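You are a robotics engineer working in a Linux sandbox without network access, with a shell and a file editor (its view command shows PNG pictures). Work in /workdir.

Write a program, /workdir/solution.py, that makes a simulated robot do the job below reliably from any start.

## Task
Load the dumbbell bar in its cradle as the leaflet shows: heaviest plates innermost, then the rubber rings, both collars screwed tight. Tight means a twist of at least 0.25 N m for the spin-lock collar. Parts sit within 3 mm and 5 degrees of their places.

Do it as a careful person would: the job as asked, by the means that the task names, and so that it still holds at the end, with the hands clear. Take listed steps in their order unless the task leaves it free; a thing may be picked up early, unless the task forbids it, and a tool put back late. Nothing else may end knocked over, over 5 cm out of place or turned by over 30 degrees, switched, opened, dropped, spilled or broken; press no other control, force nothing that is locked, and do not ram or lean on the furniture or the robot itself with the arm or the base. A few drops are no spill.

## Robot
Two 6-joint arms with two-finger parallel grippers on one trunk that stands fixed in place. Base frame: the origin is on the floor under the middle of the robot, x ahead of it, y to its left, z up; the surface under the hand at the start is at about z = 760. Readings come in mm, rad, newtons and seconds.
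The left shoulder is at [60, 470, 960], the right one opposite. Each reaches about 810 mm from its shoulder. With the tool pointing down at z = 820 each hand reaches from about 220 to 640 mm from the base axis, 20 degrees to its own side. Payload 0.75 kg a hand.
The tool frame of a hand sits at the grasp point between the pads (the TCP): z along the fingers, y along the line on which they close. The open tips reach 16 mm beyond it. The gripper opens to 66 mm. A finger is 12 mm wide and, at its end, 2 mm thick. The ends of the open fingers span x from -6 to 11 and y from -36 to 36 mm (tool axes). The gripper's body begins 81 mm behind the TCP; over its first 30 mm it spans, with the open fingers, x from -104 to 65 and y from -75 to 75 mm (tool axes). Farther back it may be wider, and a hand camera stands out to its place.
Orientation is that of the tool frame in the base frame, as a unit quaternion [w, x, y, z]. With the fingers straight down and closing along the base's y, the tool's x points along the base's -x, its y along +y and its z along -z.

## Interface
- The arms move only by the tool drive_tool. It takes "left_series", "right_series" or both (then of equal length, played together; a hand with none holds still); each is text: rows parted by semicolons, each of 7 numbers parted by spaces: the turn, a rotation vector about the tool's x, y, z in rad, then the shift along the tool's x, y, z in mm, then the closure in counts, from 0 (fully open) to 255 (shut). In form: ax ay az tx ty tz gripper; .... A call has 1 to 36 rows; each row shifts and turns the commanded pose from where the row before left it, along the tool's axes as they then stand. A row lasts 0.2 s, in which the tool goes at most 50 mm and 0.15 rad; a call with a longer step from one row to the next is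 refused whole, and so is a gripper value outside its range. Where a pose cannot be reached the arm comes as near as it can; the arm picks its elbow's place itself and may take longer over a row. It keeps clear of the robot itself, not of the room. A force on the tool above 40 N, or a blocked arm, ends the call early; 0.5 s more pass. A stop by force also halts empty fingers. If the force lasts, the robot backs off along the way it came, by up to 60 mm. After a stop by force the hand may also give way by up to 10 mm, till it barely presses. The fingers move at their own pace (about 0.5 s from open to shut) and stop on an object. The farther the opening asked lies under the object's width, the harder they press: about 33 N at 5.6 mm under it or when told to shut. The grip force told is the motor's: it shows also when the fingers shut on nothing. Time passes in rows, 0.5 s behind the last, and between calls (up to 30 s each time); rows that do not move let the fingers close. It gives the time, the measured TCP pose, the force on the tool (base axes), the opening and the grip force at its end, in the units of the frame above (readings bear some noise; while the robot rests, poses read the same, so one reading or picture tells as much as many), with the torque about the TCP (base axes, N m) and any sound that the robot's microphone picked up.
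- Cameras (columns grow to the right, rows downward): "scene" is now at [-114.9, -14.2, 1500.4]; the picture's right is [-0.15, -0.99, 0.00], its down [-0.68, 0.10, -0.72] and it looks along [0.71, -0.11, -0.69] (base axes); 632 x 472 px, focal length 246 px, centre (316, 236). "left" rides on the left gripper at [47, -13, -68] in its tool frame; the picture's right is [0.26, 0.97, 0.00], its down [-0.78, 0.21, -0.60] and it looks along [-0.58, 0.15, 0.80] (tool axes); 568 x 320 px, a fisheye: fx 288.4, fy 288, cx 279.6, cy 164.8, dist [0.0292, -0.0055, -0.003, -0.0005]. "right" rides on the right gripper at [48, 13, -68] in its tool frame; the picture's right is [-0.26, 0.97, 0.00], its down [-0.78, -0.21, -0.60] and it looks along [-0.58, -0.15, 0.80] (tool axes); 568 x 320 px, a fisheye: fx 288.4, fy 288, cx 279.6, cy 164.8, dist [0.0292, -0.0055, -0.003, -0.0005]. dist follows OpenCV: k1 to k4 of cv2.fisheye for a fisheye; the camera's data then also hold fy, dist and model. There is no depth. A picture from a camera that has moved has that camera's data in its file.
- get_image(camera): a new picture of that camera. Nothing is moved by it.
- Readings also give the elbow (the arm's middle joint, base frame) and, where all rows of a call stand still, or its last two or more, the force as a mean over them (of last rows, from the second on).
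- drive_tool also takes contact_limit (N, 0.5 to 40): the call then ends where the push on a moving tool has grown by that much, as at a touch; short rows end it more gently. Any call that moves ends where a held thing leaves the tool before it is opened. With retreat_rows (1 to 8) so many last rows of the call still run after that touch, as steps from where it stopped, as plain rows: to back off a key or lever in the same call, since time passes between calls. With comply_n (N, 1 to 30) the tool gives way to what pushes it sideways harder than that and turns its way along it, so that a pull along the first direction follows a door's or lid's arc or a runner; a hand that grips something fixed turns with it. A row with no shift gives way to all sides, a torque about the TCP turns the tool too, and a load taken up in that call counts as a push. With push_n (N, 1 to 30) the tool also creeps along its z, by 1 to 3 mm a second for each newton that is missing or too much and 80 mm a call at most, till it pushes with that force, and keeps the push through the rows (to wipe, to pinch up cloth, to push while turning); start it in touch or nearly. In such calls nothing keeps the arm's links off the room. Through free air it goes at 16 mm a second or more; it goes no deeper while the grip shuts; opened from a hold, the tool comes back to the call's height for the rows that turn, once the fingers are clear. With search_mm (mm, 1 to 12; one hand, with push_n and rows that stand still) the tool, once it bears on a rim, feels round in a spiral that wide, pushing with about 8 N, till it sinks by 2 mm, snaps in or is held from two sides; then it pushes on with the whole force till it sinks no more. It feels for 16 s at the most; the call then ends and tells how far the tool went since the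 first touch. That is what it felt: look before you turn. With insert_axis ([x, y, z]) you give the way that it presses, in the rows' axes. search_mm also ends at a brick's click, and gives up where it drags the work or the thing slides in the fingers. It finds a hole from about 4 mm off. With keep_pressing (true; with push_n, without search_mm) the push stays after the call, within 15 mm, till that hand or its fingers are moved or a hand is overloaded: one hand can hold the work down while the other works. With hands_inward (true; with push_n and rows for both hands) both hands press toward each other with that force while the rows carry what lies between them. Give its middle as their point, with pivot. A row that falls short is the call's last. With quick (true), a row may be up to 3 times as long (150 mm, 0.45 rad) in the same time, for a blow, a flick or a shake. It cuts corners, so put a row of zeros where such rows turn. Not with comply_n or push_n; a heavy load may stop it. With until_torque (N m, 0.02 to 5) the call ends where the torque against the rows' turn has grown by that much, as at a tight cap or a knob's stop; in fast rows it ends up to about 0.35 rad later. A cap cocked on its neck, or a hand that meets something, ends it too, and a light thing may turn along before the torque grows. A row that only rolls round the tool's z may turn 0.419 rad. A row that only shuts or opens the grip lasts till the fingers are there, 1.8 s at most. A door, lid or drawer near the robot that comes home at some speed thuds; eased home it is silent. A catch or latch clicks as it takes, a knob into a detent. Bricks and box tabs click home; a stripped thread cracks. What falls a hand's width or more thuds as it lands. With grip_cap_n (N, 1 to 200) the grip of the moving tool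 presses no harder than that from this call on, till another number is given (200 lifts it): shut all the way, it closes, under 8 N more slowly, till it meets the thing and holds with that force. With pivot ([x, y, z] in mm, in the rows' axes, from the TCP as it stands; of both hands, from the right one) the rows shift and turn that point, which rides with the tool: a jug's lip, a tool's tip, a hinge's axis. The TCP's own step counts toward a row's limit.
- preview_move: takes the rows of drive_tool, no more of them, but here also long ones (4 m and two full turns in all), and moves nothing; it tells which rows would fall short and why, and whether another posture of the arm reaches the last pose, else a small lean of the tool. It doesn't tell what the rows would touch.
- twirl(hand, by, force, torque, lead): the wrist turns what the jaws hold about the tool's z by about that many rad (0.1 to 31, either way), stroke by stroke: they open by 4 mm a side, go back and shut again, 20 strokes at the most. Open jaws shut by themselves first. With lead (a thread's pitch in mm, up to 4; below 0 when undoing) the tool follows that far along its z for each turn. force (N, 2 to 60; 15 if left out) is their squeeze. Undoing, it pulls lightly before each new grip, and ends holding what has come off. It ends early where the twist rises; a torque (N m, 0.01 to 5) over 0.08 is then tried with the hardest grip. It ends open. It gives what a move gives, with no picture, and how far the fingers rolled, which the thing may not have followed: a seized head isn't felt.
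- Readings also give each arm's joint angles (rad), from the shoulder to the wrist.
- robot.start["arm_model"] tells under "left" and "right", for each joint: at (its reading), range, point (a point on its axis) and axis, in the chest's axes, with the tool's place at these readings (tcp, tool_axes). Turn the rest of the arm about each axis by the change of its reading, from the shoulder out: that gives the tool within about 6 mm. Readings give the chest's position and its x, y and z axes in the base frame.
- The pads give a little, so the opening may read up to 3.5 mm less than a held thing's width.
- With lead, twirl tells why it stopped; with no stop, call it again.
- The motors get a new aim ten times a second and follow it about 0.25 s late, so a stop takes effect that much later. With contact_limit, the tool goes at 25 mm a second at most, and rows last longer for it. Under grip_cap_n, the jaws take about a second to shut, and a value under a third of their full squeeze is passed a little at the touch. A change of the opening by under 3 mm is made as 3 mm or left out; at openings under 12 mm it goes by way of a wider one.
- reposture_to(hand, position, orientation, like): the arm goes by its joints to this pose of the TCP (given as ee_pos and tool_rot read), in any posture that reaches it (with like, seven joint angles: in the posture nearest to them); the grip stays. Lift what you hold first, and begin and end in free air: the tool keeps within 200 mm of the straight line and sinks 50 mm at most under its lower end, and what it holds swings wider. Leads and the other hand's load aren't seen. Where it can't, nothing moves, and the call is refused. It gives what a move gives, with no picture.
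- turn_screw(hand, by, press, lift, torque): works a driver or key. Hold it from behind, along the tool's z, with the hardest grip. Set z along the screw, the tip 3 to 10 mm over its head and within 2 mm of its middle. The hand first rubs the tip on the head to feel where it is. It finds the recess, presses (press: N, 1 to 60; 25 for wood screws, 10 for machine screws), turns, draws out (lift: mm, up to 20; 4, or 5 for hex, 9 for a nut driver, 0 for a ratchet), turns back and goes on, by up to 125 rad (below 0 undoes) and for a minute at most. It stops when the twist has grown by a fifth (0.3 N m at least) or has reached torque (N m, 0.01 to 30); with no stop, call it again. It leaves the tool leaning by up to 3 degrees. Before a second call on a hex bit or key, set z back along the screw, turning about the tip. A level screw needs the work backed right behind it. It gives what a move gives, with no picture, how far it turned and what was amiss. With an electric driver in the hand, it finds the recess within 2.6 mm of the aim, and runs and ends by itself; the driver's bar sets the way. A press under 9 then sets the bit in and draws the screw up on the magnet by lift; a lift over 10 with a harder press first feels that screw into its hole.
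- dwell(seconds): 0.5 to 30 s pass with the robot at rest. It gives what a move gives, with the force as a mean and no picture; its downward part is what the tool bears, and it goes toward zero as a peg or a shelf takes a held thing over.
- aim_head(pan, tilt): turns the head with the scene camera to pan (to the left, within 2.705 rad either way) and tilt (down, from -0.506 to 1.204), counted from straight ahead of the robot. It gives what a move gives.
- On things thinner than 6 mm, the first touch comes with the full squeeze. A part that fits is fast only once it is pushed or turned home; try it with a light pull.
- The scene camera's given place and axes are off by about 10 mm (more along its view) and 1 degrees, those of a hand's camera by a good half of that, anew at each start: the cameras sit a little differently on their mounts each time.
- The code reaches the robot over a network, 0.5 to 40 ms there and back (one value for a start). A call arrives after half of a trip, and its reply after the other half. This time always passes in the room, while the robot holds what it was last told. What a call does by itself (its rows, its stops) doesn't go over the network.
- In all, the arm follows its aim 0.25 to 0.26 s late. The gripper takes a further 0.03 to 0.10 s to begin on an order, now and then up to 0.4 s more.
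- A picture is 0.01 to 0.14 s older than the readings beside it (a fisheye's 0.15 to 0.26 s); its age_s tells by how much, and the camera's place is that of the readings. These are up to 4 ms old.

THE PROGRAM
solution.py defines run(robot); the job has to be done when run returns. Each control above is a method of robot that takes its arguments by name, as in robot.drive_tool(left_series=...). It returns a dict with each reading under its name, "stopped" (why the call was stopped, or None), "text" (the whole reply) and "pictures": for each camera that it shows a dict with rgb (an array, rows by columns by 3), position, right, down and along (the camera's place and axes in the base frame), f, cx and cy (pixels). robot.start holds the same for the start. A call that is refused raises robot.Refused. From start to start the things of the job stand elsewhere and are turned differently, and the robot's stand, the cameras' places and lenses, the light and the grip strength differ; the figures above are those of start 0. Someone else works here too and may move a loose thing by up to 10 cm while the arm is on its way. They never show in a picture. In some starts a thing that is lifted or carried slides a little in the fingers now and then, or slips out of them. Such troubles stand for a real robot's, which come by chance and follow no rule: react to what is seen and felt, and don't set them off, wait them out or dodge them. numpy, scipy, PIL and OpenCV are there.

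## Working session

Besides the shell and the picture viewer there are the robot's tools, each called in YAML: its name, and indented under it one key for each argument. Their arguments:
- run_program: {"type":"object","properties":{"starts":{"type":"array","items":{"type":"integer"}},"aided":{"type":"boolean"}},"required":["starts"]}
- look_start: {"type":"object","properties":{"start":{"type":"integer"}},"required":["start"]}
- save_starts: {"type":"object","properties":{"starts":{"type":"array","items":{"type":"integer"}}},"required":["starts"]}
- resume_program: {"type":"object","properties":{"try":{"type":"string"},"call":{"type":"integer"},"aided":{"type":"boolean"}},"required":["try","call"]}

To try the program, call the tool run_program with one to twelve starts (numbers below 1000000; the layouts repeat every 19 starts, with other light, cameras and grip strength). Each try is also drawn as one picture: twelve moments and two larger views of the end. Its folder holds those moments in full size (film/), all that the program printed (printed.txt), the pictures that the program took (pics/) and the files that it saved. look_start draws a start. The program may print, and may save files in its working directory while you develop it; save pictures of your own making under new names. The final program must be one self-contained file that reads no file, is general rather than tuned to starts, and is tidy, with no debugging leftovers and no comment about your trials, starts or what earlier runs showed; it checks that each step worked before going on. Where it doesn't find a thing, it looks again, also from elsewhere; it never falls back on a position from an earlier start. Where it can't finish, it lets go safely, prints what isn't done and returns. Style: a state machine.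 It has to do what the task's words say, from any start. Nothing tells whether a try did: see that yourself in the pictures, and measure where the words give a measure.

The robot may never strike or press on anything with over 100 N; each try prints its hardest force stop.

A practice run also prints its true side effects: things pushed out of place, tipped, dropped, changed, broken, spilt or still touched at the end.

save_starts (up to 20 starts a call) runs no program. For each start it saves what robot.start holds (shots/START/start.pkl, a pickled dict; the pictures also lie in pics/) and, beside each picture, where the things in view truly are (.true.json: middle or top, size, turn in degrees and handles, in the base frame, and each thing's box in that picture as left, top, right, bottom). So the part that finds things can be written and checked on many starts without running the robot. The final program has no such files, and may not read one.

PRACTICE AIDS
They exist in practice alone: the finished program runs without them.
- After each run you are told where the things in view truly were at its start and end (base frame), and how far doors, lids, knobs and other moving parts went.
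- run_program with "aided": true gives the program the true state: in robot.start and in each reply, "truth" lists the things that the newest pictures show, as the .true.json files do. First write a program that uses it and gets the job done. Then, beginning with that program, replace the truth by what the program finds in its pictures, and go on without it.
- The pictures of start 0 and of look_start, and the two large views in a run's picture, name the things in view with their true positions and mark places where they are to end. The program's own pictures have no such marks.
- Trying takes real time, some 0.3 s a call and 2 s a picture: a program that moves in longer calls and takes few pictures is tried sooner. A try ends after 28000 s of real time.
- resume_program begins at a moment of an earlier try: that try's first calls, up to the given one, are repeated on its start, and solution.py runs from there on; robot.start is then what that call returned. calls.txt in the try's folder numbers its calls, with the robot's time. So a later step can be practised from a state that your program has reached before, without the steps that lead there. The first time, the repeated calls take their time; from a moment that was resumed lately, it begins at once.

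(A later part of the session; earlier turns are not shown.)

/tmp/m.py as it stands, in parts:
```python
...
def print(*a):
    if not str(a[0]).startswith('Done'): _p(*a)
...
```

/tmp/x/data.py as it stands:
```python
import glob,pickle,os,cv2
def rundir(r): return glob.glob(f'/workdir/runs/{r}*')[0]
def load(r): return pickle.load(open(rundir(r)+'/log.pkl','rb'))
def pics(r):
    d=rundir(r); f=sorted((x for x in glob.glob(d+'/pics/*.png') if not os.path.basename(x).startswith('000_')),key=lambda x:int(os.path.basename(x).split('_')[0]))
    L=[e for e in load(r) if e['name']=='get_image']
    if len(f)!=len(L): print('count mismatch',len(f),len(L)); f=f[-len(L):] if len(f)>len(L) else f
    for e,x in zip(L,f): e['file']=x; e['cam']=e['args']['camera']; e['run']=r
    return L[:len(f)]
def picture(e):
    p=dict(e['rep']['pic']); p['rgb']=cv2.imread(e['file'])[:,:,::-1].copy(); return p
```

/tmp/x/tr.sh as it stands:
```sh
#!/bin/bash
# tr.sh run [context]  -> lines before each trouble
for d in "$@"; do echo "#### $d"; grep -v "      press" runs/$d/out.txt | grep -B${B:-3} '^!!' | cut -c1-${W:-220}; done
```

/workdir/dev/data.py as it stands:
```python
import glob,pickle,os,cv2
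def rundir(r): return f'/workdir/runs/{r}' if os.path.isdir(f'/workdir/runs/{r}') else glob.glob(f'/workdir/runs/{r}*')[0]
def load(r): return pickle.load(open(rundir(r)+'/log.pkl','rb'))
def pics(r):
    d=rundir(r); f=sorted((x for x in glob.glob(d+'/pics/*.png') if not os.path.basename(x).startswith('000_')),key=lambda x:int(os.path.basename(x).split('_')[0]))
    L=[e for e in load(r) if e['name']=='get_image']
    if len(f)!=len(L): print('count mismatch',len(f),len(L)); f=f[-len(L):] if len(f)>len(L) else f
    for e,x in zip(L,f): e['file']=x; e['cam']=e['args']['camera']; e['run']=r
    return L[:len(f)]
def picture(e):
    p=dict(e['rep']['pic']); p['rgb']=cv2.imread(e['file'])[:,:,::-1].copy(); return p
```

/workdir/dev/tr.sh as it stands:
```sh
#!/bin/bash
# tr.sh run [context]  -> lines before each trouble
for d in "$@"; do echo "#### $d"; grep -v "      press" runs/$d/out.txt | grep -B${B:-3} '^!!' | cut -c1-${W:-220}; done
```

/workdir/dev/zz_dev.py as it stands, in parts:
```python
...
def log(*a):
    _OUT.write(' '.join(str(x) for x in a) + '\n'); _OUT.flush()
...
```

run_program:
  starts: [12,15,16,6]
  aided: true

```text
start 12: the program ran to its end; ended at 1657 s after 1243 calls; force stops 0; side effects: none; picture: runs/031_start12/film.png
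truly, at the start (base frame, mm): change plate middle [292.0, 385.0, 815.0], turned 88.0 degrees; change plate middle [294.0, 293.0, 833.0], turned 88.0 degrees; rubber ring middle [295.0, 247.0, 794.0], turned 89.0 degrees; change plate middle [297.0, 201.0, 803.0], turned 89.0 degrees; change plate middle [298.0, 155.0, 825.0], turned 88.0 degrees; change plate middle [295.0, -17.0, 825.0], turned 175.0 degrees; rubber ring middle [297.0, -63.0, 794.0], turned 174.0 degrees; change plate middle [299.0, -109.0, 803.0], turned 175.0 degrees; change plate middle [301.0, -154.0, 833.0], turned 172.0 degrees; change plate middle [305.0, -246.0, 815.0], turned 175.0 degrees; spin-lock collar middle [293.0, 339.0, 796.0], turned -87.0 degrees; spin-lock collar middle [303.0, -200.0, 796.0], turned -89.0 degrees; dumbbell bar middle [475.0, 70.0, 850.0], turned -90.0 degrees; plate holder middle [303.0, -131.0, 797.0], turned -88.0 degrees; plate holder middle [298.0, 270.0, 797.0], turned -88.0 degrees; loading cradle middle [475.0, 70.0, 812.0], turned -90.0 degrees
truly, at the end (base frame, mm): change plate middle [476.0, 169.0, 849.0], turned 179.0 degrees; change plate middle [476.0, 149.0, 849.0], turned -1.0 degrees; rubber ring middle [476.0, 186.0, 849.0], turned 179.0 degrees; change plate middle [476.0, 179.0, 849.0], turned -1.0 degrees; change plate middle [476.0, 159.0, 849.0], turned -1.0 degrees; change plate middle [474.0, -21.0, 849.0], turned 179.0 degrees; rubber ring middle [473.0, -49.0, 849.0], turned -1.0 degrees; change plate middle [473.0, -41.0, 849.0], turned 179.0 degrees; change plate middle [474.0, -11.0, 849.0], turned 179.0 degrees; change plate middle [473.0, -31.0, 849.0], turned 179.0 degrees; spin-lock collar middle [476.0, 199.0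, 850.0], turned 179.0 degrees; spin-lock collar middle [473.0, -61.0, 850.0], turned 179.0 degrees; plate holder middle [298.0, 270.0, 797.0], turned -88.0 degrees; table box left latch middle [587.0, -327.0, 879.0], turned to 148.0 degrees (shut 0.0, open 150.0); teal t-shirt middle [348.0, -636.0, 790.0], its own corners (two of the hem, then the upper outer ends) [[271.0, -615.0, 762.0], [337.0, -664.0, 765.0], [336.0, -721.0, 761.0], [293.0, -546.0, 761.0]], the middle of its top edge [447.0, -660.0, 769.0], 18% lying open; storage box middle [590.0, -500.0, 840.0], turned -89.0 degrees
truly, parts that move: table box left latch turns from 0 (shut) to 150 (open) degrees: 148 at the start, 148 to 148 on the way, 148 at the end
Trouble in lift: the 0.25 kg plate has slid in the fingers
Done: the bar is loaded and both collars are tight.

start 15: the program ran to its end; ended at 1575 s after 1210 calls; force stops 0; side effects: none; picture: runs/031_start15/film.png
truly, at the start (base frame, mm): change plate middle [353.0, 330.0, 815.0], turned 87.0 degrees; change plate middle [350.0, 238.0, 833.0], turned 86.0 degrees; rubber ring middle [348.0, 192.0, 794.0], turned 87.0 degrees; change plate middle [347.0, 146.0, 803.0], turned 87.0 degrees; change plate middle [345.0, 100.0, 825.0], turned 86.0 degrees; change plate middle [351.0, -65.0, 825.0], turned 170.0 degrees; rubber ring middle [349.0, -111.0, 794.0], turned 170.0 degrees; change plate middle [347.0, -156.0, 803.0], turned 170.0 degrees; change plate middle [345.0, -202.0, 833.0], turned 168.0 degrees; change plate middle [342.0, -294.0, 815.0], turned 170.0 degrees; spin-lock collar middle [352.0, 284.0, 796.0], turned -92.0 degrees; spin-lock collar middle [343.0, -248.0, 796.0], turned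 -93.0 degrees; plate holder middle [349.0, -180.0, 797.0], turned -92.0 degrees; plate holder middle [352.0, 215.0, 797.0], turned -92.0 degrees; dumbbell bar middle [525.0, 20.0, 850.0], turned -90.0 degrees; loading cradle middle [525.0, 20.0, 812.0], turned -90.0 degrees
truly, at the end (base frame, mm): change plate middle [520.0, 118.0, 849.0], turned -179.0 degrees; change plate middle [521.0, 98.0, 849.0], turned 1.0 degrees; rubber ring middle [520.0, 135.0, 849.0], turned 1.0 degrees; change plate middle [520.0, 128.0, 849.0], turned 1.0 degrees; change plate middle [520.0, 108.0, 849.0], turned 1.0 degrees; change plate middle [524.0, -72.0, 849.0], turned 1.0 degrees; change plate middle [524.0, -92.0, 849.0], turned -179.0 degrees; change plate middle [523.0, -62.0, 849.0], turned -179.0 degrees; change plate middle [524.0, -82.0, 849.0], turned 1.0 degrees; spin-lock collar middle [520.0, 148.0, 850.0], turned -179.0 degrees; spin-lock collar middle [524.0, -112.0, 850.0], turned -179.0 degrees; plate holder middle [352.0, 215.0, 797.0], turned -92.0 degrees; plate holder middle [349.0, -180.0, 797.0], turned -92.0 degrees; table box left latch middle [637.0, -377.0, 879.0], turned to 148.0 degrees (shut 0.0, open 150.0); teal t-shirt middle [398.0, -685.0, 790.0], its own corners (two of the hem, then the upper outer ends) [[321.0, -665.0, 762.0], [387.0, -714.0, 765.0], [386.0, -771.0, 761.0], [343.0, -596.0, 761.0]], the middle of its top edge [497.0, -710.0, 769.0], 18% lying open; storage box middle [640.0, -550.0, 840.0], turned -89.0 degrees
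truly, parts that move: table box left latch turns from 0 (shut) to 150 (open) degrees: 148 at the start, 148 to 148 on the way, 148 at the end
Done: the bar is loaded and both collars are tight.

start 16: the program ran to its end; ended at 1590 s after 1210 calls; force stops 0; side effects: none; picture: runs/031_start16/film.png
truly, at the start (base frame, mm): change plate middle [355.0, 335.0, 815.0], turned 88.0 degrees; change plate middle [355.0, 243.0, 833.0], turned 87.0 degrees; rubber ring middle [355.0, 197.0, 794.0], turned 88.0 degrees; change plate middle [355.0, 151.0, 803.0], turned 88.0 degrees; change plate middle [355.0, 105.0, 825.0], turned 88.0 degrees; change plate middle [355.0, -65.0, 825.0], turned 172.0 degrees; rubber ring middle [355.0, -111.0, 794.0], turned 172.0 degrees; change plate middle [355.0, -157.0, 803.0], turned 172.0 degrees; change plate middle [355.0, -203.0, 833.0], turned 170.0 degrees; change plate middle [355.0, -295.0, 815.0], turned 172.0 degrees; spin-lock collar middle [355.0, 289.0, 796.0], turned -89.0 degrees; spin-lock collar middle [355.0, -249.0, 796.0], turned -91.0 degrees; plate holder middle [358.0, 220.0, 797.0], turned -90.0 degrees; plate holder middle [358.0, -180.0, 797.0], turned -90.0 degrees; dumbbell bar middle [525.0, 20.0, 850.0], turned -90.0 degrees; loading cradle middle [525.0, 20.0, 812.0], turned -90.0 degrees
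truly, at the end (base frame, mm): change plate middle [526.0, 119.0, 849.0], turned 179.0 degrees; change plate middle [526.0, 99.0, 849.0], turned 179.0 degrees; rubber ring middle [526.0, 136.0, 849.0], turned 179.0 degrees; change plate middle [526.0, 129.0, 849.0], turned -1.0 degrees; change plate middle [526.0, 109.0, 849.0], turned -1.0 degrees; change plate middle [523.0, -71.0, 849.0], turned 179.0 degrees; change plate middle [523.0, -91.0, 849.0], turned 179.0 degrees; change plate middle [524.0, -61.0, 849.0], turned -1.0 degrees; change plate middle [523.0, -81.0, 849.0], turned -1.0 degrees; spin-lock collar middle [526.0, 149.0, 850.0], turned 179.0 degrees; spin-lock collar middle [523.0, -111.0, 850.0], turned 179.0 degrees; plate holder middle [358.0, 220.0, 797.0], turned -90.0 degrees; plate holder middle [358.0, -180.0, 797.0], turned -90.0 degrees; table box left latch middle [637.0, -377.0, 879.0], turned to 148.0 degrees (shut 0.0, open 150.0); teal t-shirt middle [398.0, -685.0, 790.0], its own corners (two of the hem, then the upper outer ends) [[321.0, -665.0, 762.0], [387.0, -714.0, 765.0], [386.0, -771.0, 761.0], [343.0, -596.0, 761.0]], the middle of its top edge [497.0, -710.0, 769.0], 18% lying open; storage box middle [640.0, -550.0, 840.0], turned -89.0 degrees
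truly, parts that move: table box left latch turns from 0 (shut) to 150 (open) degrees: 148 at the start, 148 to 148 on the way, 148 at the end
Trouble in thread: the collar does not go far enough onto the bar
Done: the bar is loaded and both collars are tight.

start 6: the program ran to its end; ended at 1667 s after 1297 calls; force stops 0; side effects: none; picture: runs/031_start6/film.png
truly, at the start (base frame, mm): change plate middle [305.0, 385.0, 815.0], turned 88.0 degrees; change plate middle [305.0, 293.0, 833.0], turned 87.0 degrees; rubber ring middle [305.0, 247.0, 794.0], turned 88.0 degrees; change plate middle [305.0, 201.0, 803.0], turned 88.0 degrees; change plate middle [305.0, 155.0, 825.0], turned 88.0 degrees; change plate middle [294.0, -12.0, 825.0], turned 175.0 degrees; rubber ring middle [296.0, -58.0, 794.0], turned 175.0 degrees; change plate middle [298.0, -104.0, 803.0], turned 175.0 degrees; change plate middle [301.0, -150.0, 833.0], turned 173.0 degrees; change plate middle [305.0, -242.0, 815.0], turned 175.0 degrees; spin-lock collar middle [305.0, 339.0, 796.0], turned -89.0 degrees; spin-lock collar middle [303.0, -196.0, 796.0], turned -88.0 degrees; plate holder middle [302.0, -127.0, 797.0], turned -87.0 degrees; dumbbell bar middle [475.0, 70.0, 850.0], turned -90.0 degrees; loading cradle middle [475.0, 70.0, 812.0], turned -90.0 degrees; plate holder middle [308.0, 270.0, 797.0], turned -90.0 degrees
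truly, at the end (base frame, mm): change plate middle [476.0, 168.0, 849.0], turned 179.0 degrees; change plate middle [476.0, 148.0, 849.0], turned -1.0 degrees; rubber ring middle [476.0, 186.0, 849.0], turned -1.0 degrees; change plate middle [476.0, 178.0, 849.0], turned 179.0 degrees; change plate middle [476.0, 158.0, 849.0], turned -1.0 degrees; change plate middle [474.0, -22.0, 849.0], turned 179.0 degrees; change plate middle [474.0, -42.0, 849.0], turned 179.0 degrees; change plate middle [474.0, -12.0, 849.0], turned 179.0 degrees; change plate middle [474.0, -32.0, 849.0], turned 179.0 degrees; spin-lock collar middle [476.0, 198.0, 850.0], turned 179.0 degrees; spin-lock collar middle [473.0, -62.0, 850.0], turned 179.0 degrees; plate holder middle [308.0, 271.0, 797.0], turned -90.0 degrees; table box left latch middle [587.0, -327.0, 879.0], turned to 148.0 degrees (shut 0.0, open 150.0); teal t-shirt middle [348.0, -636.0, 790.0], its own corners (two of the hem, then the upper outer ends) [[271.0, -615.0, 762.0], [337.0, -664.0, 765.0], [336.0, -721.0, 761.0], [293.0, -546.0, 761.0]], the middle of its top edge [447.0, -660.0, 769.0], 18% lying open; plate holder middle [303.0, -127.0, 797.0], turned -87.0 degrees; storage box middle [590.0, -500.0, 840.0], turned -89.0 degrees
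truly, parts that move: table box left latch turns from 0 (shut) to 150 (open) degrees: 148 at the start, 148 to 148 on the way, 148 at the end
Trouble in lift: the 1 kg plate has slid in the fingers
Trouble in thread: the collar does not go far enough onto the bar
Done: the bar is loaded and both collars are tight.
```

```bash
cd /workdir/dev; export OMP_NUM_THREADS=1 OPENBLAS_NUM_THREADS=1; cat bt.py; cat > cr.py <<'E'
# when does the cradle move
import glob,pickle,numpy as np,sys
for d in sorted(sum((glob.glob(f'../runs/{a}*') for a in sys.argv[1:]),[])):
    last=None; out=[]
    for e in pickle.load(open(d+'/log.pkl','rb')):
        for t in e['rep'].get('truth') or []:
            if t['name']=='loading cradle':
                c=np.r_[t['centre'][:2],t['yaw']]
                if last is not None and np.abs(c-last).max()>0: out.append(f"#{e['n']} {e['tag']} {'L' if 'left_series' in e['args'] else 'R' if 'right_series' in e['args'] else '?'} {(c-last).astype(int).tolist()}")
                last=c
    print(d[8:],*out,sep=' | ')
E
python3 cr.py 031 030 028 | cut -c1-400
```

```text
import sys; sys.path.insert(0,'/workdir/dev')
from data import *
import numpy as np
r=sys.argv[1]; a,b=(int(sys.argv[2]),int(sys.argv[3])) if len(sys.argv)>2 else (0,1e9)
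last=None
for e in load(r):
    T=e['rep'].get('truth')
    if not T or not a<=e['n']<=b: continue
    B=[t for t in T if t['name']=='dumbbell bar']
    if not B: continue
    B=B[0]; c=np.array(B['centre'])
    P=sorted((round(t['centre'][1]-c[1]),t['name'][0]+str(int(t['size'][0]))) for t in T if t['name'] in('change plate','rubber ring','spin-lock collar') and abs(t['centre'][0]-c[0])<12 and t['centre'][2]>835)
    s=f"{B['centre']} y{B['yaw']} t{B['tilt']}"
    key=(tuple(B['centre']),B['tilt'])
    if key!=last: print(e['n'],e['name'],e['tag'],s,[f'{n}:{d}' for d,n in P]); last=key
028_start0
028_start1
028_start11
028_start13
028_start14
028_start17 | #923 screw collar L [-1, -1, 0]
028_start2
028_start3
028_start4 | #798 screw collar L [0, -1, 0] | #1058 screw collar R [0, 0, -1]
028_start5
028_start6 | #852 screw collar L [-1, 0, 0] | #854 screw collar L [1, 0, 0] | #863 screw collar L [-1, 0, 0] | #868 screw collar L [1, 0, 0] | #876 screw collar L [-1, 0, 0] | #891 screw collar L [1, 0, 0] | #936 screw collar L [1, -2, 0]
028_start7
030_start10
030_start12 | #1006 screw collar R [-1, 0, 0] | #1024 screw collar R [0, 0, -1] | #1034 screw collar R [0, 0, 1] | #1036 screw collar R [0, 0, -1] | #1360 screw collar L [0, -1, 0] | #1455 screw collar L [0, 0, 1]
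030_start14 | #1128 screw collar L [-1, -1, 0]
030_start15
030_start16
030_start18
030_start2
030_start6 | #1271 screw collar L [-1, -1, 0]
030_start8 | #1118 screw collar L [-2, -6, 0]
030_start9
031_start12
031_start15 | #1102 screw collar L [-2, -1, 1]
031_start16
031_start6
```

```bash
cd /workdir; B=4 W=250 dev/tr.sh 031_start12 031_start6 031_start16; for s in 12 15 16 6; do grep "   bar #" runs/031_start$s/out.txt | awk 'NR<=5 || NR%14==0' | sed -e 's/slack.*|/|/' | cut -c1-170; done
```

```text
#### 031_start12
   refine #428 moved [-0.9  0.6  3. ] err [-7.6  6.1  0.4] n [  1.2 -57.   -0.1] | 0.82/127 gre0.75 met0.88
   refine #431 moved [ 1.9 -2.2 -1.7] err [-5.7  3.9 -1.4] n [ -0.7 -57.    1.7] | 0.85/153 gre0.89 met0.72
== call 435 t=560 real=765 lift right 0.25 kg plate
   held #437 w=9.7 [13.1 -1.2 44.9] n [-0.6  0.1 -2.5] err [-4.2  4.8  2.6] | 0.77/139 gre0.70 met0.84 ; 0.92/128 gre0.89 met0.92
!! TROUBLE the 0.25 kg plate has slid in the fingers | part [296, -111, 810] y-106 t89 bar [475, 70, 850] y-90 t0 cradle [475, 70, 812] y-90 t0 holder [302, -134, 797] y-88 t0
#### 031_start6
   refine #24 moved [ 0.6 -4.   0.2] err [  0.5 -13.5   3.1] n [ 2.4 56.9  1. ] | 0.83/139 met0.90 red0.77
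   refine #27 moved [ 0.4  0.8 -0.8] err [  0.9 -12.7   2.3] n [ 2.3 56.9  1. ] | 0.98/160 met0.93 red0.98
== call 31 t=51 real=83 lift left 1 kg plate
   held #33 w=9.6 [39.8  0.7 64.1] n [ 0.3 -0.  -0.4] err [  1.3 -12.3   2.5] | 0.42/167 met0.68 red0.33 ; 0.44/150 met0.72 red0.33 ; 0.76/120 met0.74 red0.74 ; 0.97/106 met0.89 red0.96
!! TROUBLE the 1 kg plate has slid in the fingers | part [306, 291, 833] y-90 t88 bar [475, 70, 850] y-90 t0 cradle [475, 70, 812] y-90 t0 holder [308, 270, 797] y-90 t0
--
   bar #788 moved [ 0.1 -0.   0.8] err [ 1.1 -8.7  0.4] ax [ -1.3 -57.    0. ] dq [ 0.4  0.1  0.1 -3.1  0.9  0.4] slack [0.3 2.9 3.9 4.6 7.4] true [2.  3.  4.  5.  8.5] | 0.94/306 bla0.64 blu0.94 gre0.95 met0.80 red0.88 yel0.97
   held #794 w=49.8 [-0.8 -0.4  7.4] n [0. 0. 0.] err [ 0.5 -8.4  0.5] | 0.87/130 chr0.85 met0.88
   bar #794 moved [0.7 0.4 0.9] err [ 1.9 -8.2  1.2] ax [ -1.3 -57.    0. ] dq [ 0.4  0.2  0.1 -3.1  0.9  0.4] slack [0.1 2.8 3.7 4.6 8.4] true [2.  3.  4.  5.  8.5] | 0.90/267 bla0.43 blu0.93 gre0.95 met0.74 red0.89 yel0.95
== call 798 t=992 real=1421 thread right collar
!! TROUBLE the collar does not go far enough onto the bar | part [473, -75, 849] y175 t90 bar [474, 70, 850] y-90 t0 cradle [475, 70, 812] y-90 t0 holder [303, -127, 797] y-87 t0
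#### 031_start16
   bar #584 moved [-0.4 -0.5 -0.1] err [-13.6 -12.1   0.8] ax [ 0.3 57.   0. ] dq [-1.2 -0.1 -0.   7.4  1.9 -0.6] slack [-1.2  2.8  3.2  1.7  6.3] true [1.  3.  3.  3.  7.5] | 0.96/248 bla0.89 blu0.93 gre0.94 met0.83 red0.91 yel0.93
   held #590 w=49.9 [-4.  -0.6  3.6] n [-0.1  0.  -0.2] err [-13.1 -14.    0.9] | 0.85/127 chr0.81 met0.89
   bar #590 moved [-0.1 -0.2 -0.1] err [-13.6 -12.3   0.8] ax [ 0.3 57.   0. ] dq [-1.2 -0.1 -0.   7.5  1.9 -0.6] slack [-1.7  2.2  2.9  1.9  6.6] true [1.  3.  3.  3.  7.5] | 0.90/237 bla0.73 blu0.92 gre0.94 met0.70 red0.84 yel0.94
== call 595 t=747 real=1037 thread left collar
!! TROUBLE the collar does not go far enough onto the bar | part [523, 168, 850] y-26 t90 bar [524, 20, 850] y-90 t0 cradle [525, 20, 812] y-90 t0 holder [358, 220, 797] y-90 t0
   bar #20 moved [ 5.   9.6 -2.2] err [-0.8 -6.4 -0.5] ax [ 0.1 57.   0. ] dq [ 0.4 -0.1 -0.1  0.3  0.1 -0.7] | 0.83/399 bla0.86 met0.71 rib0.90 thr0.68
   bar #35 moved [-1.4  0.3  3. ] err [-3.4 -6.1  1.3] ax [-0. 57.  0.] dq [ 0.4 -0.  -0.   0.4  0.1 -0.7] | 0.93/175 met0.92 rib0.92 thr0.82
   bar #37 moved [-0.3  0.  -0.1] err [-4.  -6.3  0.9] ax [-0.1 57.   0. ] dq [ 0.5 -0.   0.   0.4  0.1 -0.7] | 0.82/238 met0.85 rib0.80 thr0.76
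   bar #41 moved [-0.  -0.4  0.2] err [-4.3 -7.1  0.8] ax [-0.2 57.   0. ] dq [ 0.5  0.   0.   0.5  0.1 -0.6] | 0.84/240 met0.85 rib0.81 thr0.78
   bar #62 moved [ 1.1  2.  -1.6] err [-3.6 -5.3 -0.2] ax [-0.2 57.   0. ] dq [ 0.5 -0.   0.1  0.6  0.2 -0.6] | 0.91/216 met0.83 red0.97
   bar #145 moved [-0.4 -0.1  0.3] err [-4.2 -5.9  0.3] ax [-0.1 57.   0. ] dq [ 0.5 -0.   0.1  0.5  0.2 -0.5] | 0.77/228 met0.80 red0.83 rib0.63 thr0.86
   bar #274 moved [-0.9 -0.  -1.1] err [-4.6 -5.4 -0.9] ax [ 0.2 57.   0. ] dq [ 0.5 -0.   0.1  0.6  0.3 -0.5] | 0.85/211 blu0.91 met0.91 rib0.75 thr0.76
   bar #392 moved [-0.1 -0.2  0.1] err [-5.1 -5.1 -0.4] ax [ 0.2 57.   0. ] dq [ 0.5 -0.1  0.2  0.6  0.3 -0.5] | 0.92/272 blu0.93 met0.94 rib0.79 thr0.79 yel0.95
   bar #535 moved [0.5 2.7 0.6] err [-4.8 -2.4  0.1] ax [ 0.3 57.   0. ] dq [ 0.4 -0.1  0.3  0.6  0.3 -0.5] | 0.93/509 bla0.83 blu0.93 gre0.94 met0.83 red0.96 yel0.97
   bar #661 moved [-0.2  0.7  1.1] err [-4.  -3.   1.9] ax [ 0.3 57.   0. ] dq [ 0.4 -0.1  0.2  0.6  0.4 -0.5] | 0.84/626 bla0.89 blu0.94 chr0.47 gre0.91 met0.92 red0.85 
   bar #801 moved [-0.3  0.4 -0.2] err [-7.7  3.8 -0.2] ax [ -0.2 -57.    0. ] dq [-1.  -0.3  0.   4.1  2.2 -4.2] | 0.84/544 bla0.61 blu0.96 chr0.90 gre0.89 met0.58 red0.
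   bar #1114 moved [-0.1  0.   0.1] err [-5.7 -2.7  0.6] ax [ 0.9 57.   0. ] dq [ 0.4 -0.2  0.3  0.6  0.3 -0.7] | 0.89/560 bla0.82 blu0.90 chr0.72 gre0.92 met0.85 red0.95
   bar #20 moved [-11.6  -2.    1.8] err [-1.6  2.   0.8] ax [ 0.4 57.   0. ] dq [ 0.2  0.1  0.   0.1 -0.4 -2.3] | 0.71/383 bla0.46 met0.85 rib0.84 thr0.71
   bar #35 moved [ 5.4  2.1 -3.4] err [ 4.6 -1.5 -0.1] ax [ 0.1 57.   0. ] dq [ 0.4  0.1  0.1 -0.5 -1.6 -2.6] | 0.92/193 met0.85 rib0.92 thr0.90
   bar #37 moved [ 0.3 -0.2 -0.3] err [ 4.8 -2.  -0.3] ax [ 0. 57.  0.] dq [ 0.5  0.   0.1 -0.5 -1.7 -2.7] | 0.84/231 met0.89 rib0.84 thr0.70
   bar #41 moved [-0.2 -0.1 -0.5] err [ 4.6 -2.2 -0.6] ax [-0. 57.  0.] dq [ 0.5  0.   0.1 -0.5 -1.7 -2.8] | 0.83/198 met0.81 rib0.83 thr0.76
   bar #65 moved [-3.7  0.2 -0.6] err [ 2.9 -1.6 -0.3] ax [ 0.2 57.   0. ] dq [ 0.3  0.   0.1 -0.1 -1.8 -3.3] | 0.91/209 met0.84 red0.96
   bar #138 moved [-0.5  0.2  0.2] err [ 5.  -2.  -0.6] ax [ 0.4 57.   0. ] dq [ 0.2  0.1  0.1 -0.  -2.  -3.4] | 0.90/203 met0.81 red0.97
   bar #269 moved [ 1.1  0.5 -1.3] err [ 5.  -1.5 -0.9] ax [ 0.4 57.   0. ] dq [ 0.2  0.   0.1 -0.  -2.  -3.3] | 0.71/235 blu0.91 met0.90 red0.44 rib0.51 thr0.54
   bar #386 moved [-0.2 -0.7 -0.3] err [ 5.  -2.  -0.6] ax [ 0.5 57.   0. ] dq [ 0.2  0.   0.1 -0.  -2.  -3.4] | 0.88/255 blu0.92 met0.93 red0.73 rib0.77 thr0.69 yel0.94
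   bar #502 moved [-0.4 -0.2 -0.2] err [4.3 0.6 0.7] ax [ 0.5 57.   0. ] dq [ 0.2  0.   0.1 -0.  -1.9 -3.3] | 0.95/491 bla0.95 blu0.95 gre0.96 met0.87 red0.93 yel0.96
   bar #607 moved [ 0.3  1.7 -0.7] err [ 5.3 -0.2  0.1] ax [ 0.4 57.   0. ] dq [ 0.2  0.1  0.  -0.  -1.9 -3.4] | 0.90/522 bla0.65 blu0.96 chr0.87 gre0.92 met0.78 red0.92 
   bar #803 moved [-0.1  0.1 -0. ] err [-0.7 -0.1 -0. ] ax [ -0.3 -57.    0. ] dq [-0.5  0.1 -0.3  1.3  0.8 -1.6] | 0.87/592 bla0.67 blu0.96 chr0.75 gre0.94 met0.76 red0.
   bar #1152 moved [0.1 0.1 0.1] err [ 4.7 -1.2 -0.1] ax [ 0.2 57.   0. ] dq [ 0.3 -0.   0.2 -0.  -1.9 -3.3] | 0.91/587 bla0.84 blu0.96 chr0.78 gre0.93 met0.87 red0.95 ye
   bar #20 moved [ 14.5  -3.2 -29. ] err [ -0.8 -16.4   2. ] ax [-0.6 57.   0. ] dq [-0.7 -0.1 -0.1  6.2 -0.6  0.6] | 0.55/385 bla0.38 met0.47 rib0.83 thr0.46
   bar #36 moved [-9.  -9.6  3.6] err [-12.9 -17.6   0.7] ax [-0.5 57.   0. ] dq [-1.1 -0.1  0.1  7.4  1.  -0.2] | 0.90/98 met0.88 rib0.88 thr0.79
   bar #38 moved [ 0.1 -0.9 -1. ] err [-12.9 -17.3  -0.4] ax [-0.3 57.   0. ] dq [-1.1 -0.1  0.1  7.5  1.2 -0.4] | 0.89/201 met0.91 rib0.86 thr0.80
   bar #44 moved [-0.6  0.7 -0.5] err [-13.3 -16.1  -0.8] ax [-0.2 57.   0. ] dq [-1.2 -0.1  0.1  7.4  1.3 -0.5] | 0.89/214 met0.88 rib0.86 thr0.88
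   bar #65 moved [ 0.6  2.6 -0.9] err [-13.6 -14.7  -0.5] ax [-0.3 57.   0. ] dq [-1.1 -0.1  0.1  7.6  1.5 -0.5] | 0.92/224 met0.83 red0.97
   bar #149 moved [ 1.4  0.8 -1.9] err [-13.1 -15.4  -0.6] ax [-0.2 57.   0. ] dq [-1.1 -0.1  0.1  7.4  1.6 -0.4] | 0.81/151 met0.88 red0.89 rib0.59 thr0.88
   bar #255 moved [-1.6 -0.4 -1.3] err [-13.6 -14.5  -1.2] ax [ 0. 57.  0.] dq [-1.2 -0.1  0.1  7.4  1.7 -0.6] | 0.83/203 blu0.84 met0.94 rib0.72 thr0.75
   bar #389 moved [-0.8 -0.2  0.5] err [-14.  -13.1   0.3] ax [ 0.2 57.   0. ] dq [-1.2 -0.1  0.1  7.4  1.8 -0.5] | 0.94/466 blu0.94 gre0.97 met0.79 red0.94 yel0.97
   bar #509 moved [ 0.2  0.1 -0.2] err [-13.9 -11.5   0.8] ax [ 0.4 57.   0. ] dq [-1.2 -0.1  0.1  7.4  1.9 -0.6] | 0.93/525 bla0.90 blu0.91 gre0.96 met0.80 red0.94 yel0.
   bar #616 moved [ 0.1 -0.3 -0.3] err [-13.4 -12.6   1. ] ax [ 0.2 57.   0. ] dq [-1.2 -0.1 -0.1  7.5  1.9 -0.6] | 0.92/226 bla0.67 blu0.92 gre0.94 met0.71 red0.86 yel0.
   bar #766 moved [ 0.8 -0.3  1.6] err [-1.6 -0.7  2.8] ax [  0.5 -57.    0. ] dq [ 0.3  0.2 -0.2 -0.7  1.  -0.6] | 0.82/506 bla0.80 blu0.92 chr0.84 gre0.92 met0.53 red0.
   bar #1031 moved [ 0.6 -1.9  1.7] err [-10.8 -12.1   1.5] ax [ 1.1 57.   0. ] dq [-1.3 -0.1 -0.2  7.4  1.9 -0.9] | 0.94/481 bla0.82 blu0.95 chr0.80 gre0.96 met0.95 red0
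   bar #20 moved [-3.5 17.  -6.9] err [ -0.7 -11.6   1.3] ax [ 1.3 57.   0. ] dq [-0.5 -0.1 -0.2  5.  -0.7  0.8] | 0.71/406 bla0.55 met0.79 rib0.86 thr0.62
   bar #44 moved [-0.1 -2.3 -3.6] err [  0.5 -14.1  -1.3] ax [ 1.4 57.   0. ] dq [-0.5 -0.1 -0.3  5.1 -0.8  0.9] | 0.79/397 bla0.76 met0.80 rib0.81 thr0.73
   bar #60 moved [-2.5 -0.8  3.4] err [ -3.4 -15.6   1.2] ax [ 0.9 57.   0. ] dq [-0.4 -0.1 -0.2  5.4 -0.6  1.5] | 0.71/201 met0.88 rib0.75 thr0.45
   bar #62 moved [ 0.  -0.2 -0.3] err [ -3.8 -16.1   0.7] ax [ 0.8 57.   0. ] dq [-0.3 -0.1 -0.2  5.5 -0.6  1.6] | 0.81/230 met0.87 rib0.81 thr0.67
   bar #64 moved [ 0.8 -0.3  0.1] err [ -3.1 -16.4   0.5] ax [ 0.8 57.   0. ] dq [-0.3 -0.1 -0.1  5.5 -0.7  1.5] | 0.79/236 met0.78 rib0.79 thr0.71
   bar #177 moved [-0.3  0.6 -1.5] err [ -3.3 -14.7   0. ] ax [ 0.9 57.   0. ] dq [-0.3 -0.1 -0.1  5.6 -0.5  1.7] | 0.78/163 met0.85 red0.86 rib0.63 thr0.82
   bar #298 moved [-0.  -0.4 -0.3] err [ -4.5 -15.8   0.4] ax [ 0.9 57.   0. ] dq [-0.3 -0.1 -0.1  5.6 -0.5  1.9] | 0.74/189 blu0.80 met0.84 rib0.60 thr0.73
   bar #453 moved [ 0.3  0.4 -0. ] err [ -4.5 -15.7   0. ] ax [ 1. 57.  0.] dq [-0.2 -0.1 -0.1  5.6 -0.5  2. ] | 0.95/387 blu0.94 gre0.96 met0.85 red0.95 yel0.95
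   bar #570 moved [0.9 0.1 0.5] err [ -5.1 -13.6   1.1] ax [ 1. 57.  0.] dq [-0.2 -0.1 -0.   5.7 -0.4  2.1] | 0.92/514 bla0.92 blu0.83 gre0.96 met0.83 red0.93 yel0.97
   bar #678 moved [ 0.1  0.1 -0.1] err [ -4.4 -14.   -0.5] ax [ 1.2 57.   0. ] dq [-0.2 -0.1 -0.   5.6 -0.4  2. ] | 0.89/544 bla0.68 blu0.94 chr0.84 gre0.96 met0.76 red0.
   bar #843 moved [-0.  -0.3 -0.4] err [ 1.8 -8.2  0.2] ax [ -1.2 -57.    0. ] dq [ 0.4  0.2  0.  -3.1  0.9  0.3] | 0.86/435 bla0.33 blu0.94 chr0.81 gre0.88 met0.70 red0.
   bar #1152 moved [-0.3 -0.1  0.3] err [ -5.5 -13.5   0.7] ax [ 1.9 57.   0. ] dq [-0.3 -0.2 -0.   5.6 -0.4  1.9] | 0.91/479 bla0.77 blu0.92 chr0.82 gre0.93 met0.83 red0
```

```bash
cd /workdir; grep -A14 "call 798 " runs/031_start6/out.txt | cut -c1-150; grep -A14 "call 595 " runs/031_start16/out.txt | cut -c1-150; cat dev/ev.py | head -30; cd dev; python3 ev.py 031_start15 left 1094 1108 | cut -c1-230; python3 ev.py 030_start8 left 1112 1122 | cut -c1-230
```

```text
== call 798 t=992 real=1421 thread right collar
      press #799 f=0.0 d=157.6 miss=[-0.8 -0.6  0.3] | part [474, -88, 851] y-174 t90 bar [474, 70, 850] y-90 t0 cradle [475, 70, 812] y-90 t0 holder 
      press #800 f=1.5 d=154.7 miss=[-1.3  1.4  0.2] | part [474, -85, 851] y-177 t90 bar [474, 70, 850] y-90 t0 cradle [475, 70, 812] y-90 t0 holder 
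      press #801 f=1.5 d=153.6 miss=[-1.5 -0.4 -0.3] | part [474, -84, 850] y-178 t90 bar [474, 70, 850] y-90 t0 cradle [475, 70, 812] y-90 t0 holder 
      press #802 f=2.9 d=150.5 miss=[-2.   1.7  0.4] | part [473, -81, 850] y-179 t90 bar [474, 70, 850] y-90 t0 cradle [475, 70, 812] y-90 t0 holder 
      press #803 f=1.0 d=147.2 miss=[-0.   0.3  0.2] | part [473, -77, 850] y178 t90 bar [474, 70, 850] y-90 t0 cradle [475, 70, 812] y-90 t0 holder [
      press #804 f=1.0 d=145.4 miss=[-0.2 -3.2 -0.3] | part [473, -75, 850] y178 t90 bar [474, 70, 850] y-90 t0 cradle [475, 70, 812] y-90 t0 holder [
      press #805 f=2.0 d=144.2 miss=[ 0.1 -1.4 -0.2] | part [473, -74, 850] y180 t90 bar [474, 70, 850] y-90 t0 cradle [475, 70, 812] y-90 t0 holder [
      press #806 f=3.0 d=143.9 miss=[ 0.2 -1.5 -0.2] | part [473, -74, 850] y-179 t90 bar [474, 70, 850] y-90 t0 cradle [475, 70, 812] y-90 t0 holder 
      press #807 f=4.1 d=143.8 miss=[ 0.1 -0.4 -0.2] | part [473, -74, 850] y-180 t90 bar [474, 70, 850] y-90 t0 cradle [475, 70, 812] y-90 t0 holder 
      press #808 f=5.5 d=143.5 miss=[-0.2 -0.2  0.2] | part [473, -74, 850] y179 t90 bar [474, 70, 850] y-90 t0 cradle [475, 70, 812] y-90 t0 holder [
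!! TROUBLE the collar does not go far enough onto the bar | part [473, -75, 849] y175 t90 bar [474, 70, 850] y-90 t0 cradle [475, 70, 812] y-90 t0 hol
== call 809 t=1001 real=1441 recover right collar
== call 810 t=1002 real=1445 carry right collar
== call 811 t=1003 real=1446 aim right collar
== call 595 t=747 real=1037 thread left collar
      press #596 f=0.0 d=159.5 miss=[-1.   2.5  0.7] | part [523, 181, 851] y-8 t90 bar [524, 20, 850] y-90 t0 cradle [525, 20, 812] y-90 t0 holder [3
      press #597 f=1.5 d=155.0 miss=[-1.1 -3.   1.5] | part [523, 177, 851] y-21 t90 bar [524, 20, 850] y-90 t0 cradle [525, 20, 812] y-90 t0 holder [
      press #598 f=1.5 d=154.3 miss=[-1.   0.8  0.7] | part [523, 176, 851] y-18 t90 bar [524, 20, 850] y-90 t0 cradle [525, 20, 812] y-90 t0 holder [
      press #599 f=2.9 d=153.8 miss=[-0.7  1.   1.4] | part [523, 175, 850] y-21 t90 bar [524, 20, 850] y-90 t0 cradle [525, 20, 812] y-90 t0 holder [
      press #600 f=3.0 d=152.3 miss=[ 0.   0.  -0.7] | part [523, 174, 850] y-21 t90 bar [524, 20, 850] y-90 t0 cradle [525, 20, 812] y-90 t0 holder [
      press #601 f=1.0 d=151.6 miss=[-0.1  2.2 -0.2] | part [523, 173, 850] y-30 t90 bar [524, 20, 850] y-90 t0 cradle [525, 20, 812] y-90 t0 holder [
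      press #602 f=2.0 d=151.1 miss=[-0.1  0.7 -0.1] | part [523, 173, 850] y-22 t90 bar [524, 20, 850] y-90 t0 cradle [525, 20, 812] y-90 t0 holder [
      press #603 f=3.0 d=150.8 miss=[-0.   0.5 -0.1] | part [523, 172, 850] y-20 t90 bar [524, 20, 850] y-90 t0 cradle [525, 20, 812] y-90 t0 holder [
      press #604 f=4.0 d=150.4 miss=[-0.   0.  -0.1] | part [523, 172, 850] y-17 t90 bar [524, 20, 850] y-90 t0 cradle [525, 20, 812] y-90 t0 holder [
      press #605 f=5.5 d=148.3 miss=[-0.  -1.4 -0.1] | part [523, 170, 850] y-32 t90 bar [524, 20, 850] y-90 t0 cradle [525, 20, 812] y-90 t0 holder [
      press #606 f=5.5 d=147.1 miss=[-0.   2.  -0.3] | part [523, 169, 850] y-21 t90 bar [524, 20, 850] y-90 t0 cradle [525, 20, 812] y-90 t0 holder [
!! TROUBLE the collar does not go far enough onto the bar | part [523, 168, 850] y-26 t90 bar [524, 20, 850] y-90 t0 cradle [525, 20, 812] y-90 t0 hol
== call 607 t=756 real=1055 recover left collar
== call 608 t=758 real=1057 carry left collar
import sys; sys.path.insert(0,'/workdir/dev')
from data import *
import numpy as np
np.set_printoptions(precision=1,suppress=True,linewidth=200)
r,h,a,b=sys.argv[1],sys.argv[2],int(sys.argv[3]),int(sys.argv[4])
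for e in load(r):
    R=e['rep']
    if not a<=e['n']<=b or h+'_ee_pos' not in R: continue
    T=R.get('truth') or []; B=[t for t in T if t['name']=='dumbbell bar']; s=''
    if B:
        B=B[0]; c=np.array(B['centre']); s=f"bar{c} y{B['yaw']:.0f} t{B['tilt']} "+str([d for d in sorted(round(t['centre'][1]-c[1]) for t in T if t['name'] in('change plate','rubber ring','spin-lock collar') and abs(t['centre'][0]-c[0])<15 and t['centre'][2]>835)])
    print(e['n'],len(e['args'].get(h+'_series','').split(';')),np.array(R[h+'_ee_pos']),'w',R[h+'_grip_width'],'F',np.array(R[h+'_ft_force']),'My',R[h+'_moment'][1],'j6',R[h+'_joint angles'][6],s,(R['stopped'] or '')[:60])
1094 3 [528.6 165.4 857.9] w 46.8 F [-1.8  4.6  0.9] My 0.07 j6 -1.986 bar[524.  20. 850.] y-90 t0 [-130, -118, -110, -100, -90, -80, 80, 94, 104, 114, 122, 134] 
1095 3 [527.7 165.3 858.1] w 46.8 F [-2.1  4.7  0.5] My 0.1 j6 -2.332 bar[524.  20. 850.] y-90 t0 [-130, -118, -110, -100, -90, -80, 80, 94, 104, 114, 121, 134] 
1096 2 [527.7 165.2 858.2] w 46.8 F [-2.3  0.4 -1.2] My 0.01 j6 -2.33 bar[524.  20. 850.] y-90 t0 [-130, -118, -110, -100, -90, -80, 80, 94, 104, 114, 121, 134] 
1097 4 [528.5 165.1 859.7] w 65.9 F [-2.5  0.9 -0.2] My -0.01 j6 -2.335 bar[524.  20. 850.] y-90 t0 [-130, -118, -110, -100, -90, -80, 80, 94, 104, 114, 121, 134] 
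1098 21 [528.3 165.3 857.4] w 65.9 F [-0.6  0.1 -0.1] My 0.03 j6 -0.246 bar[524.  20. 850.] y-90 t0 [-130, -118, -110, -100, -90, -80, 80, 94, 104, 114, 121, 134] 
1099 2 [527.1 166.2 855.3] w 65.9 F [ 6.2 -1.8 -5.7] My 0.04 j6 -0.241 bar[524.  20. 850.] y-90 t0 [-130, -118, -110, -100, -90, -80, 80, 94, 104, 114, 121, 134] 
1100 4 [527.7 166.1 855.2] w 48.2 F [ 4.9 -2.6  0.1] My 0.0 j6 -0.241 bar[524.  20. 850.] y-90 t0 [-130, -118, -110, -100, -90, -80, 80, 94, 104, 114, 121, 134] 
1101 3 [528.1 166.  855.4] w 48.2 F [-0.9  2.8  0.1] My 0.04 j6 -0.583 bar[524.  20. 850.] y-90 t0 [-130, -118, -110, -100, -90, -80, 80, 94, 104, 114, 121, 134] 
1102 3 [526.8 163.8 855.9] w 47.9 F [1.4 2.1 0.9] My 0.1 j6 -0.929 bar[522.  18. 850.] y-89 t2 [-130, -118, -110, -100, -90, -80, 80, 90, 100, 110, 118, 134] 
1103 3 [526.9 163.4 857.5] w 47.9 F [-4.8  3.4  5.1] My 0.08 j6 -1.276 bar[522.  18. 850.] y-89 t1 [-130, -118, -110, -100, -90, -80, 80, 90, 100, 110, 118, 133] 
1104 3 [525.6 163.  858.5] w 47.9 F [-5.3  3.8  5.5] My 0.1 j6 -1.628 bar[522.  18. 850.] y-89 t1 [-130, -118, -110, -100, -90, -80, 80, 90, 100, 110, 118, 133] 
1105 3 [524.3 162.4 859.3] w 47.9 F [-1.6  4.3  3. ] My 0.12 j6 -1.979 bar[522.  18. 850.] y-89 t0 [-130, -118, -110, -100, -90, -80, 80, 90, 100, 110, 118, 133] 
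1106 3 [523.3 162.1 859.5] w 47.9 F [-4.3  6.2  5.8] My 0.09 j6 -2.327 bar[522.  18. 850.] y-89 t0 [-130, -118, -110, -100, -90, -80, 80, 90, 100, 110, 118, 133] 
1107 2 [523.1 162.1 859.6] w 47.5 F [-0.9  1.  -0.8] My 0.05 j6 -2.327 bar[522.  18. 850.] y-89 t0 [-130, -118, -110, -100, -90, -80, 80, 90, 100, 110, 118, 133] 
1108 4 [523.2 162.1 859.7] w 65.9 F [ 0.  -0.2 -0.9] My 0.0 j6 -2.327 bar[522.  18. 850.] y-89 t0 [-130, -118, -110, -100, -90, -80, 80, 90, 100, 110, 118, 133] 
1112 2 [465.2 205.6 847.9] w 66.0 F [ 1.5 -0.6 -5. ] My 0.02 j6 -0.38 bar[475.  69. 850.] y-91 t0 [-130, -117, -110, -100, -90, -80, 80, 94, 104, 114, 121, 134] 
1113 2 [465.  205.9 847.1] w 66.0 F [ 0.8 -0.3  2.8] My 0.03 j6 -0.379 bar[475.  69. 850.] y-91 t0 [-130, -117, -110, -100, -90, -80, 80, 94, 104, 114, 121, 134] 
1114 4 [464.7 205.7 846.4] w 48.9 F [-2.3 -0.7  4.1] My -0.01 j6 -0.38 bar[475.  69. 850.] y-91 t0 [-130, -117, -110, -100, -90, -80, 80, 94, 104, 114, 121, 134] 
1115 3 [464.5 205.5 846.5] w 48.9 F [-1.1  4.9 -1.7] My 0.08 j6 -0.719 bar[475.  69. 850.] y-91 t0 [-130, -117, -110, -100, -90, -80, 80, 94, 104, 114, 121, 134] 
1116 3 [464.1 205.6 846.5] w 48.9 F [-3.1  3.4 -0.8] My 0.1 j6 -1.066 bar[475.  69. 850.] y-91 t0 [-130, -117, -110, -100, -90, -80, 80, 94, 104, 114, 121, 134] 
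1117 3 [463.8 205.7 846.3] w 50.2 F [-9.   1.5 14.5] My 0.35 j6 -1.417 bar[474.  67. 852.] y-91 t0 [-129, -117, -110, -100, -90, -80, 81, 91, 101, 111, 120, 134] 
1118 1 [460.9 201.5 844.3] w 48.9 F [2.6 0.  0.1] My 0.0 j6 -1.52 bar[473.  63. 850.] y-90 t0 [-130, -118, -110, -100, -90, -80, 80, 90, 100, 110, 118, 133] 
1119 3 [462.2 201.  847. ] w 46.6 F [-0.3  0.4  0.5] My 0.06 j6 -1.873 bar[473.  63. 850.] y-90 t0 [-130, -118, -110, -100, -90, -80, 80, 90, 100, 110, 118, 133] 
1120 3 [461.7 201.  847.4] w 46.6 F [-4.4  3.9  2.5] My 0.04 j6 -2.22 bar[473.  62. 850.] y-90 t0 [-129, -117, -109, -99, -89, -80, 81, 91, 101, 111, 119, 134] 
1121 3 [460.8 201.  847.7] w 46.6 F [0.  2.3 1.4] My 0.04 j6 -2.573 bar[473.  62. 850.] y-90 t0 [-129, -117, -109, -100, -90, -80, 81, 91, 101, 111, 119, 134] 
1122 2 [460.7 201.  847.8] w 46.6 F [ 1.   0.8 -0.3] My 0.02 j6 -2.574 bar[473.  62. 850.] y-90 t0 [-129, -117, -110, -100, -90, -80, 81, 91, 101, 111, 119, 134] 
```

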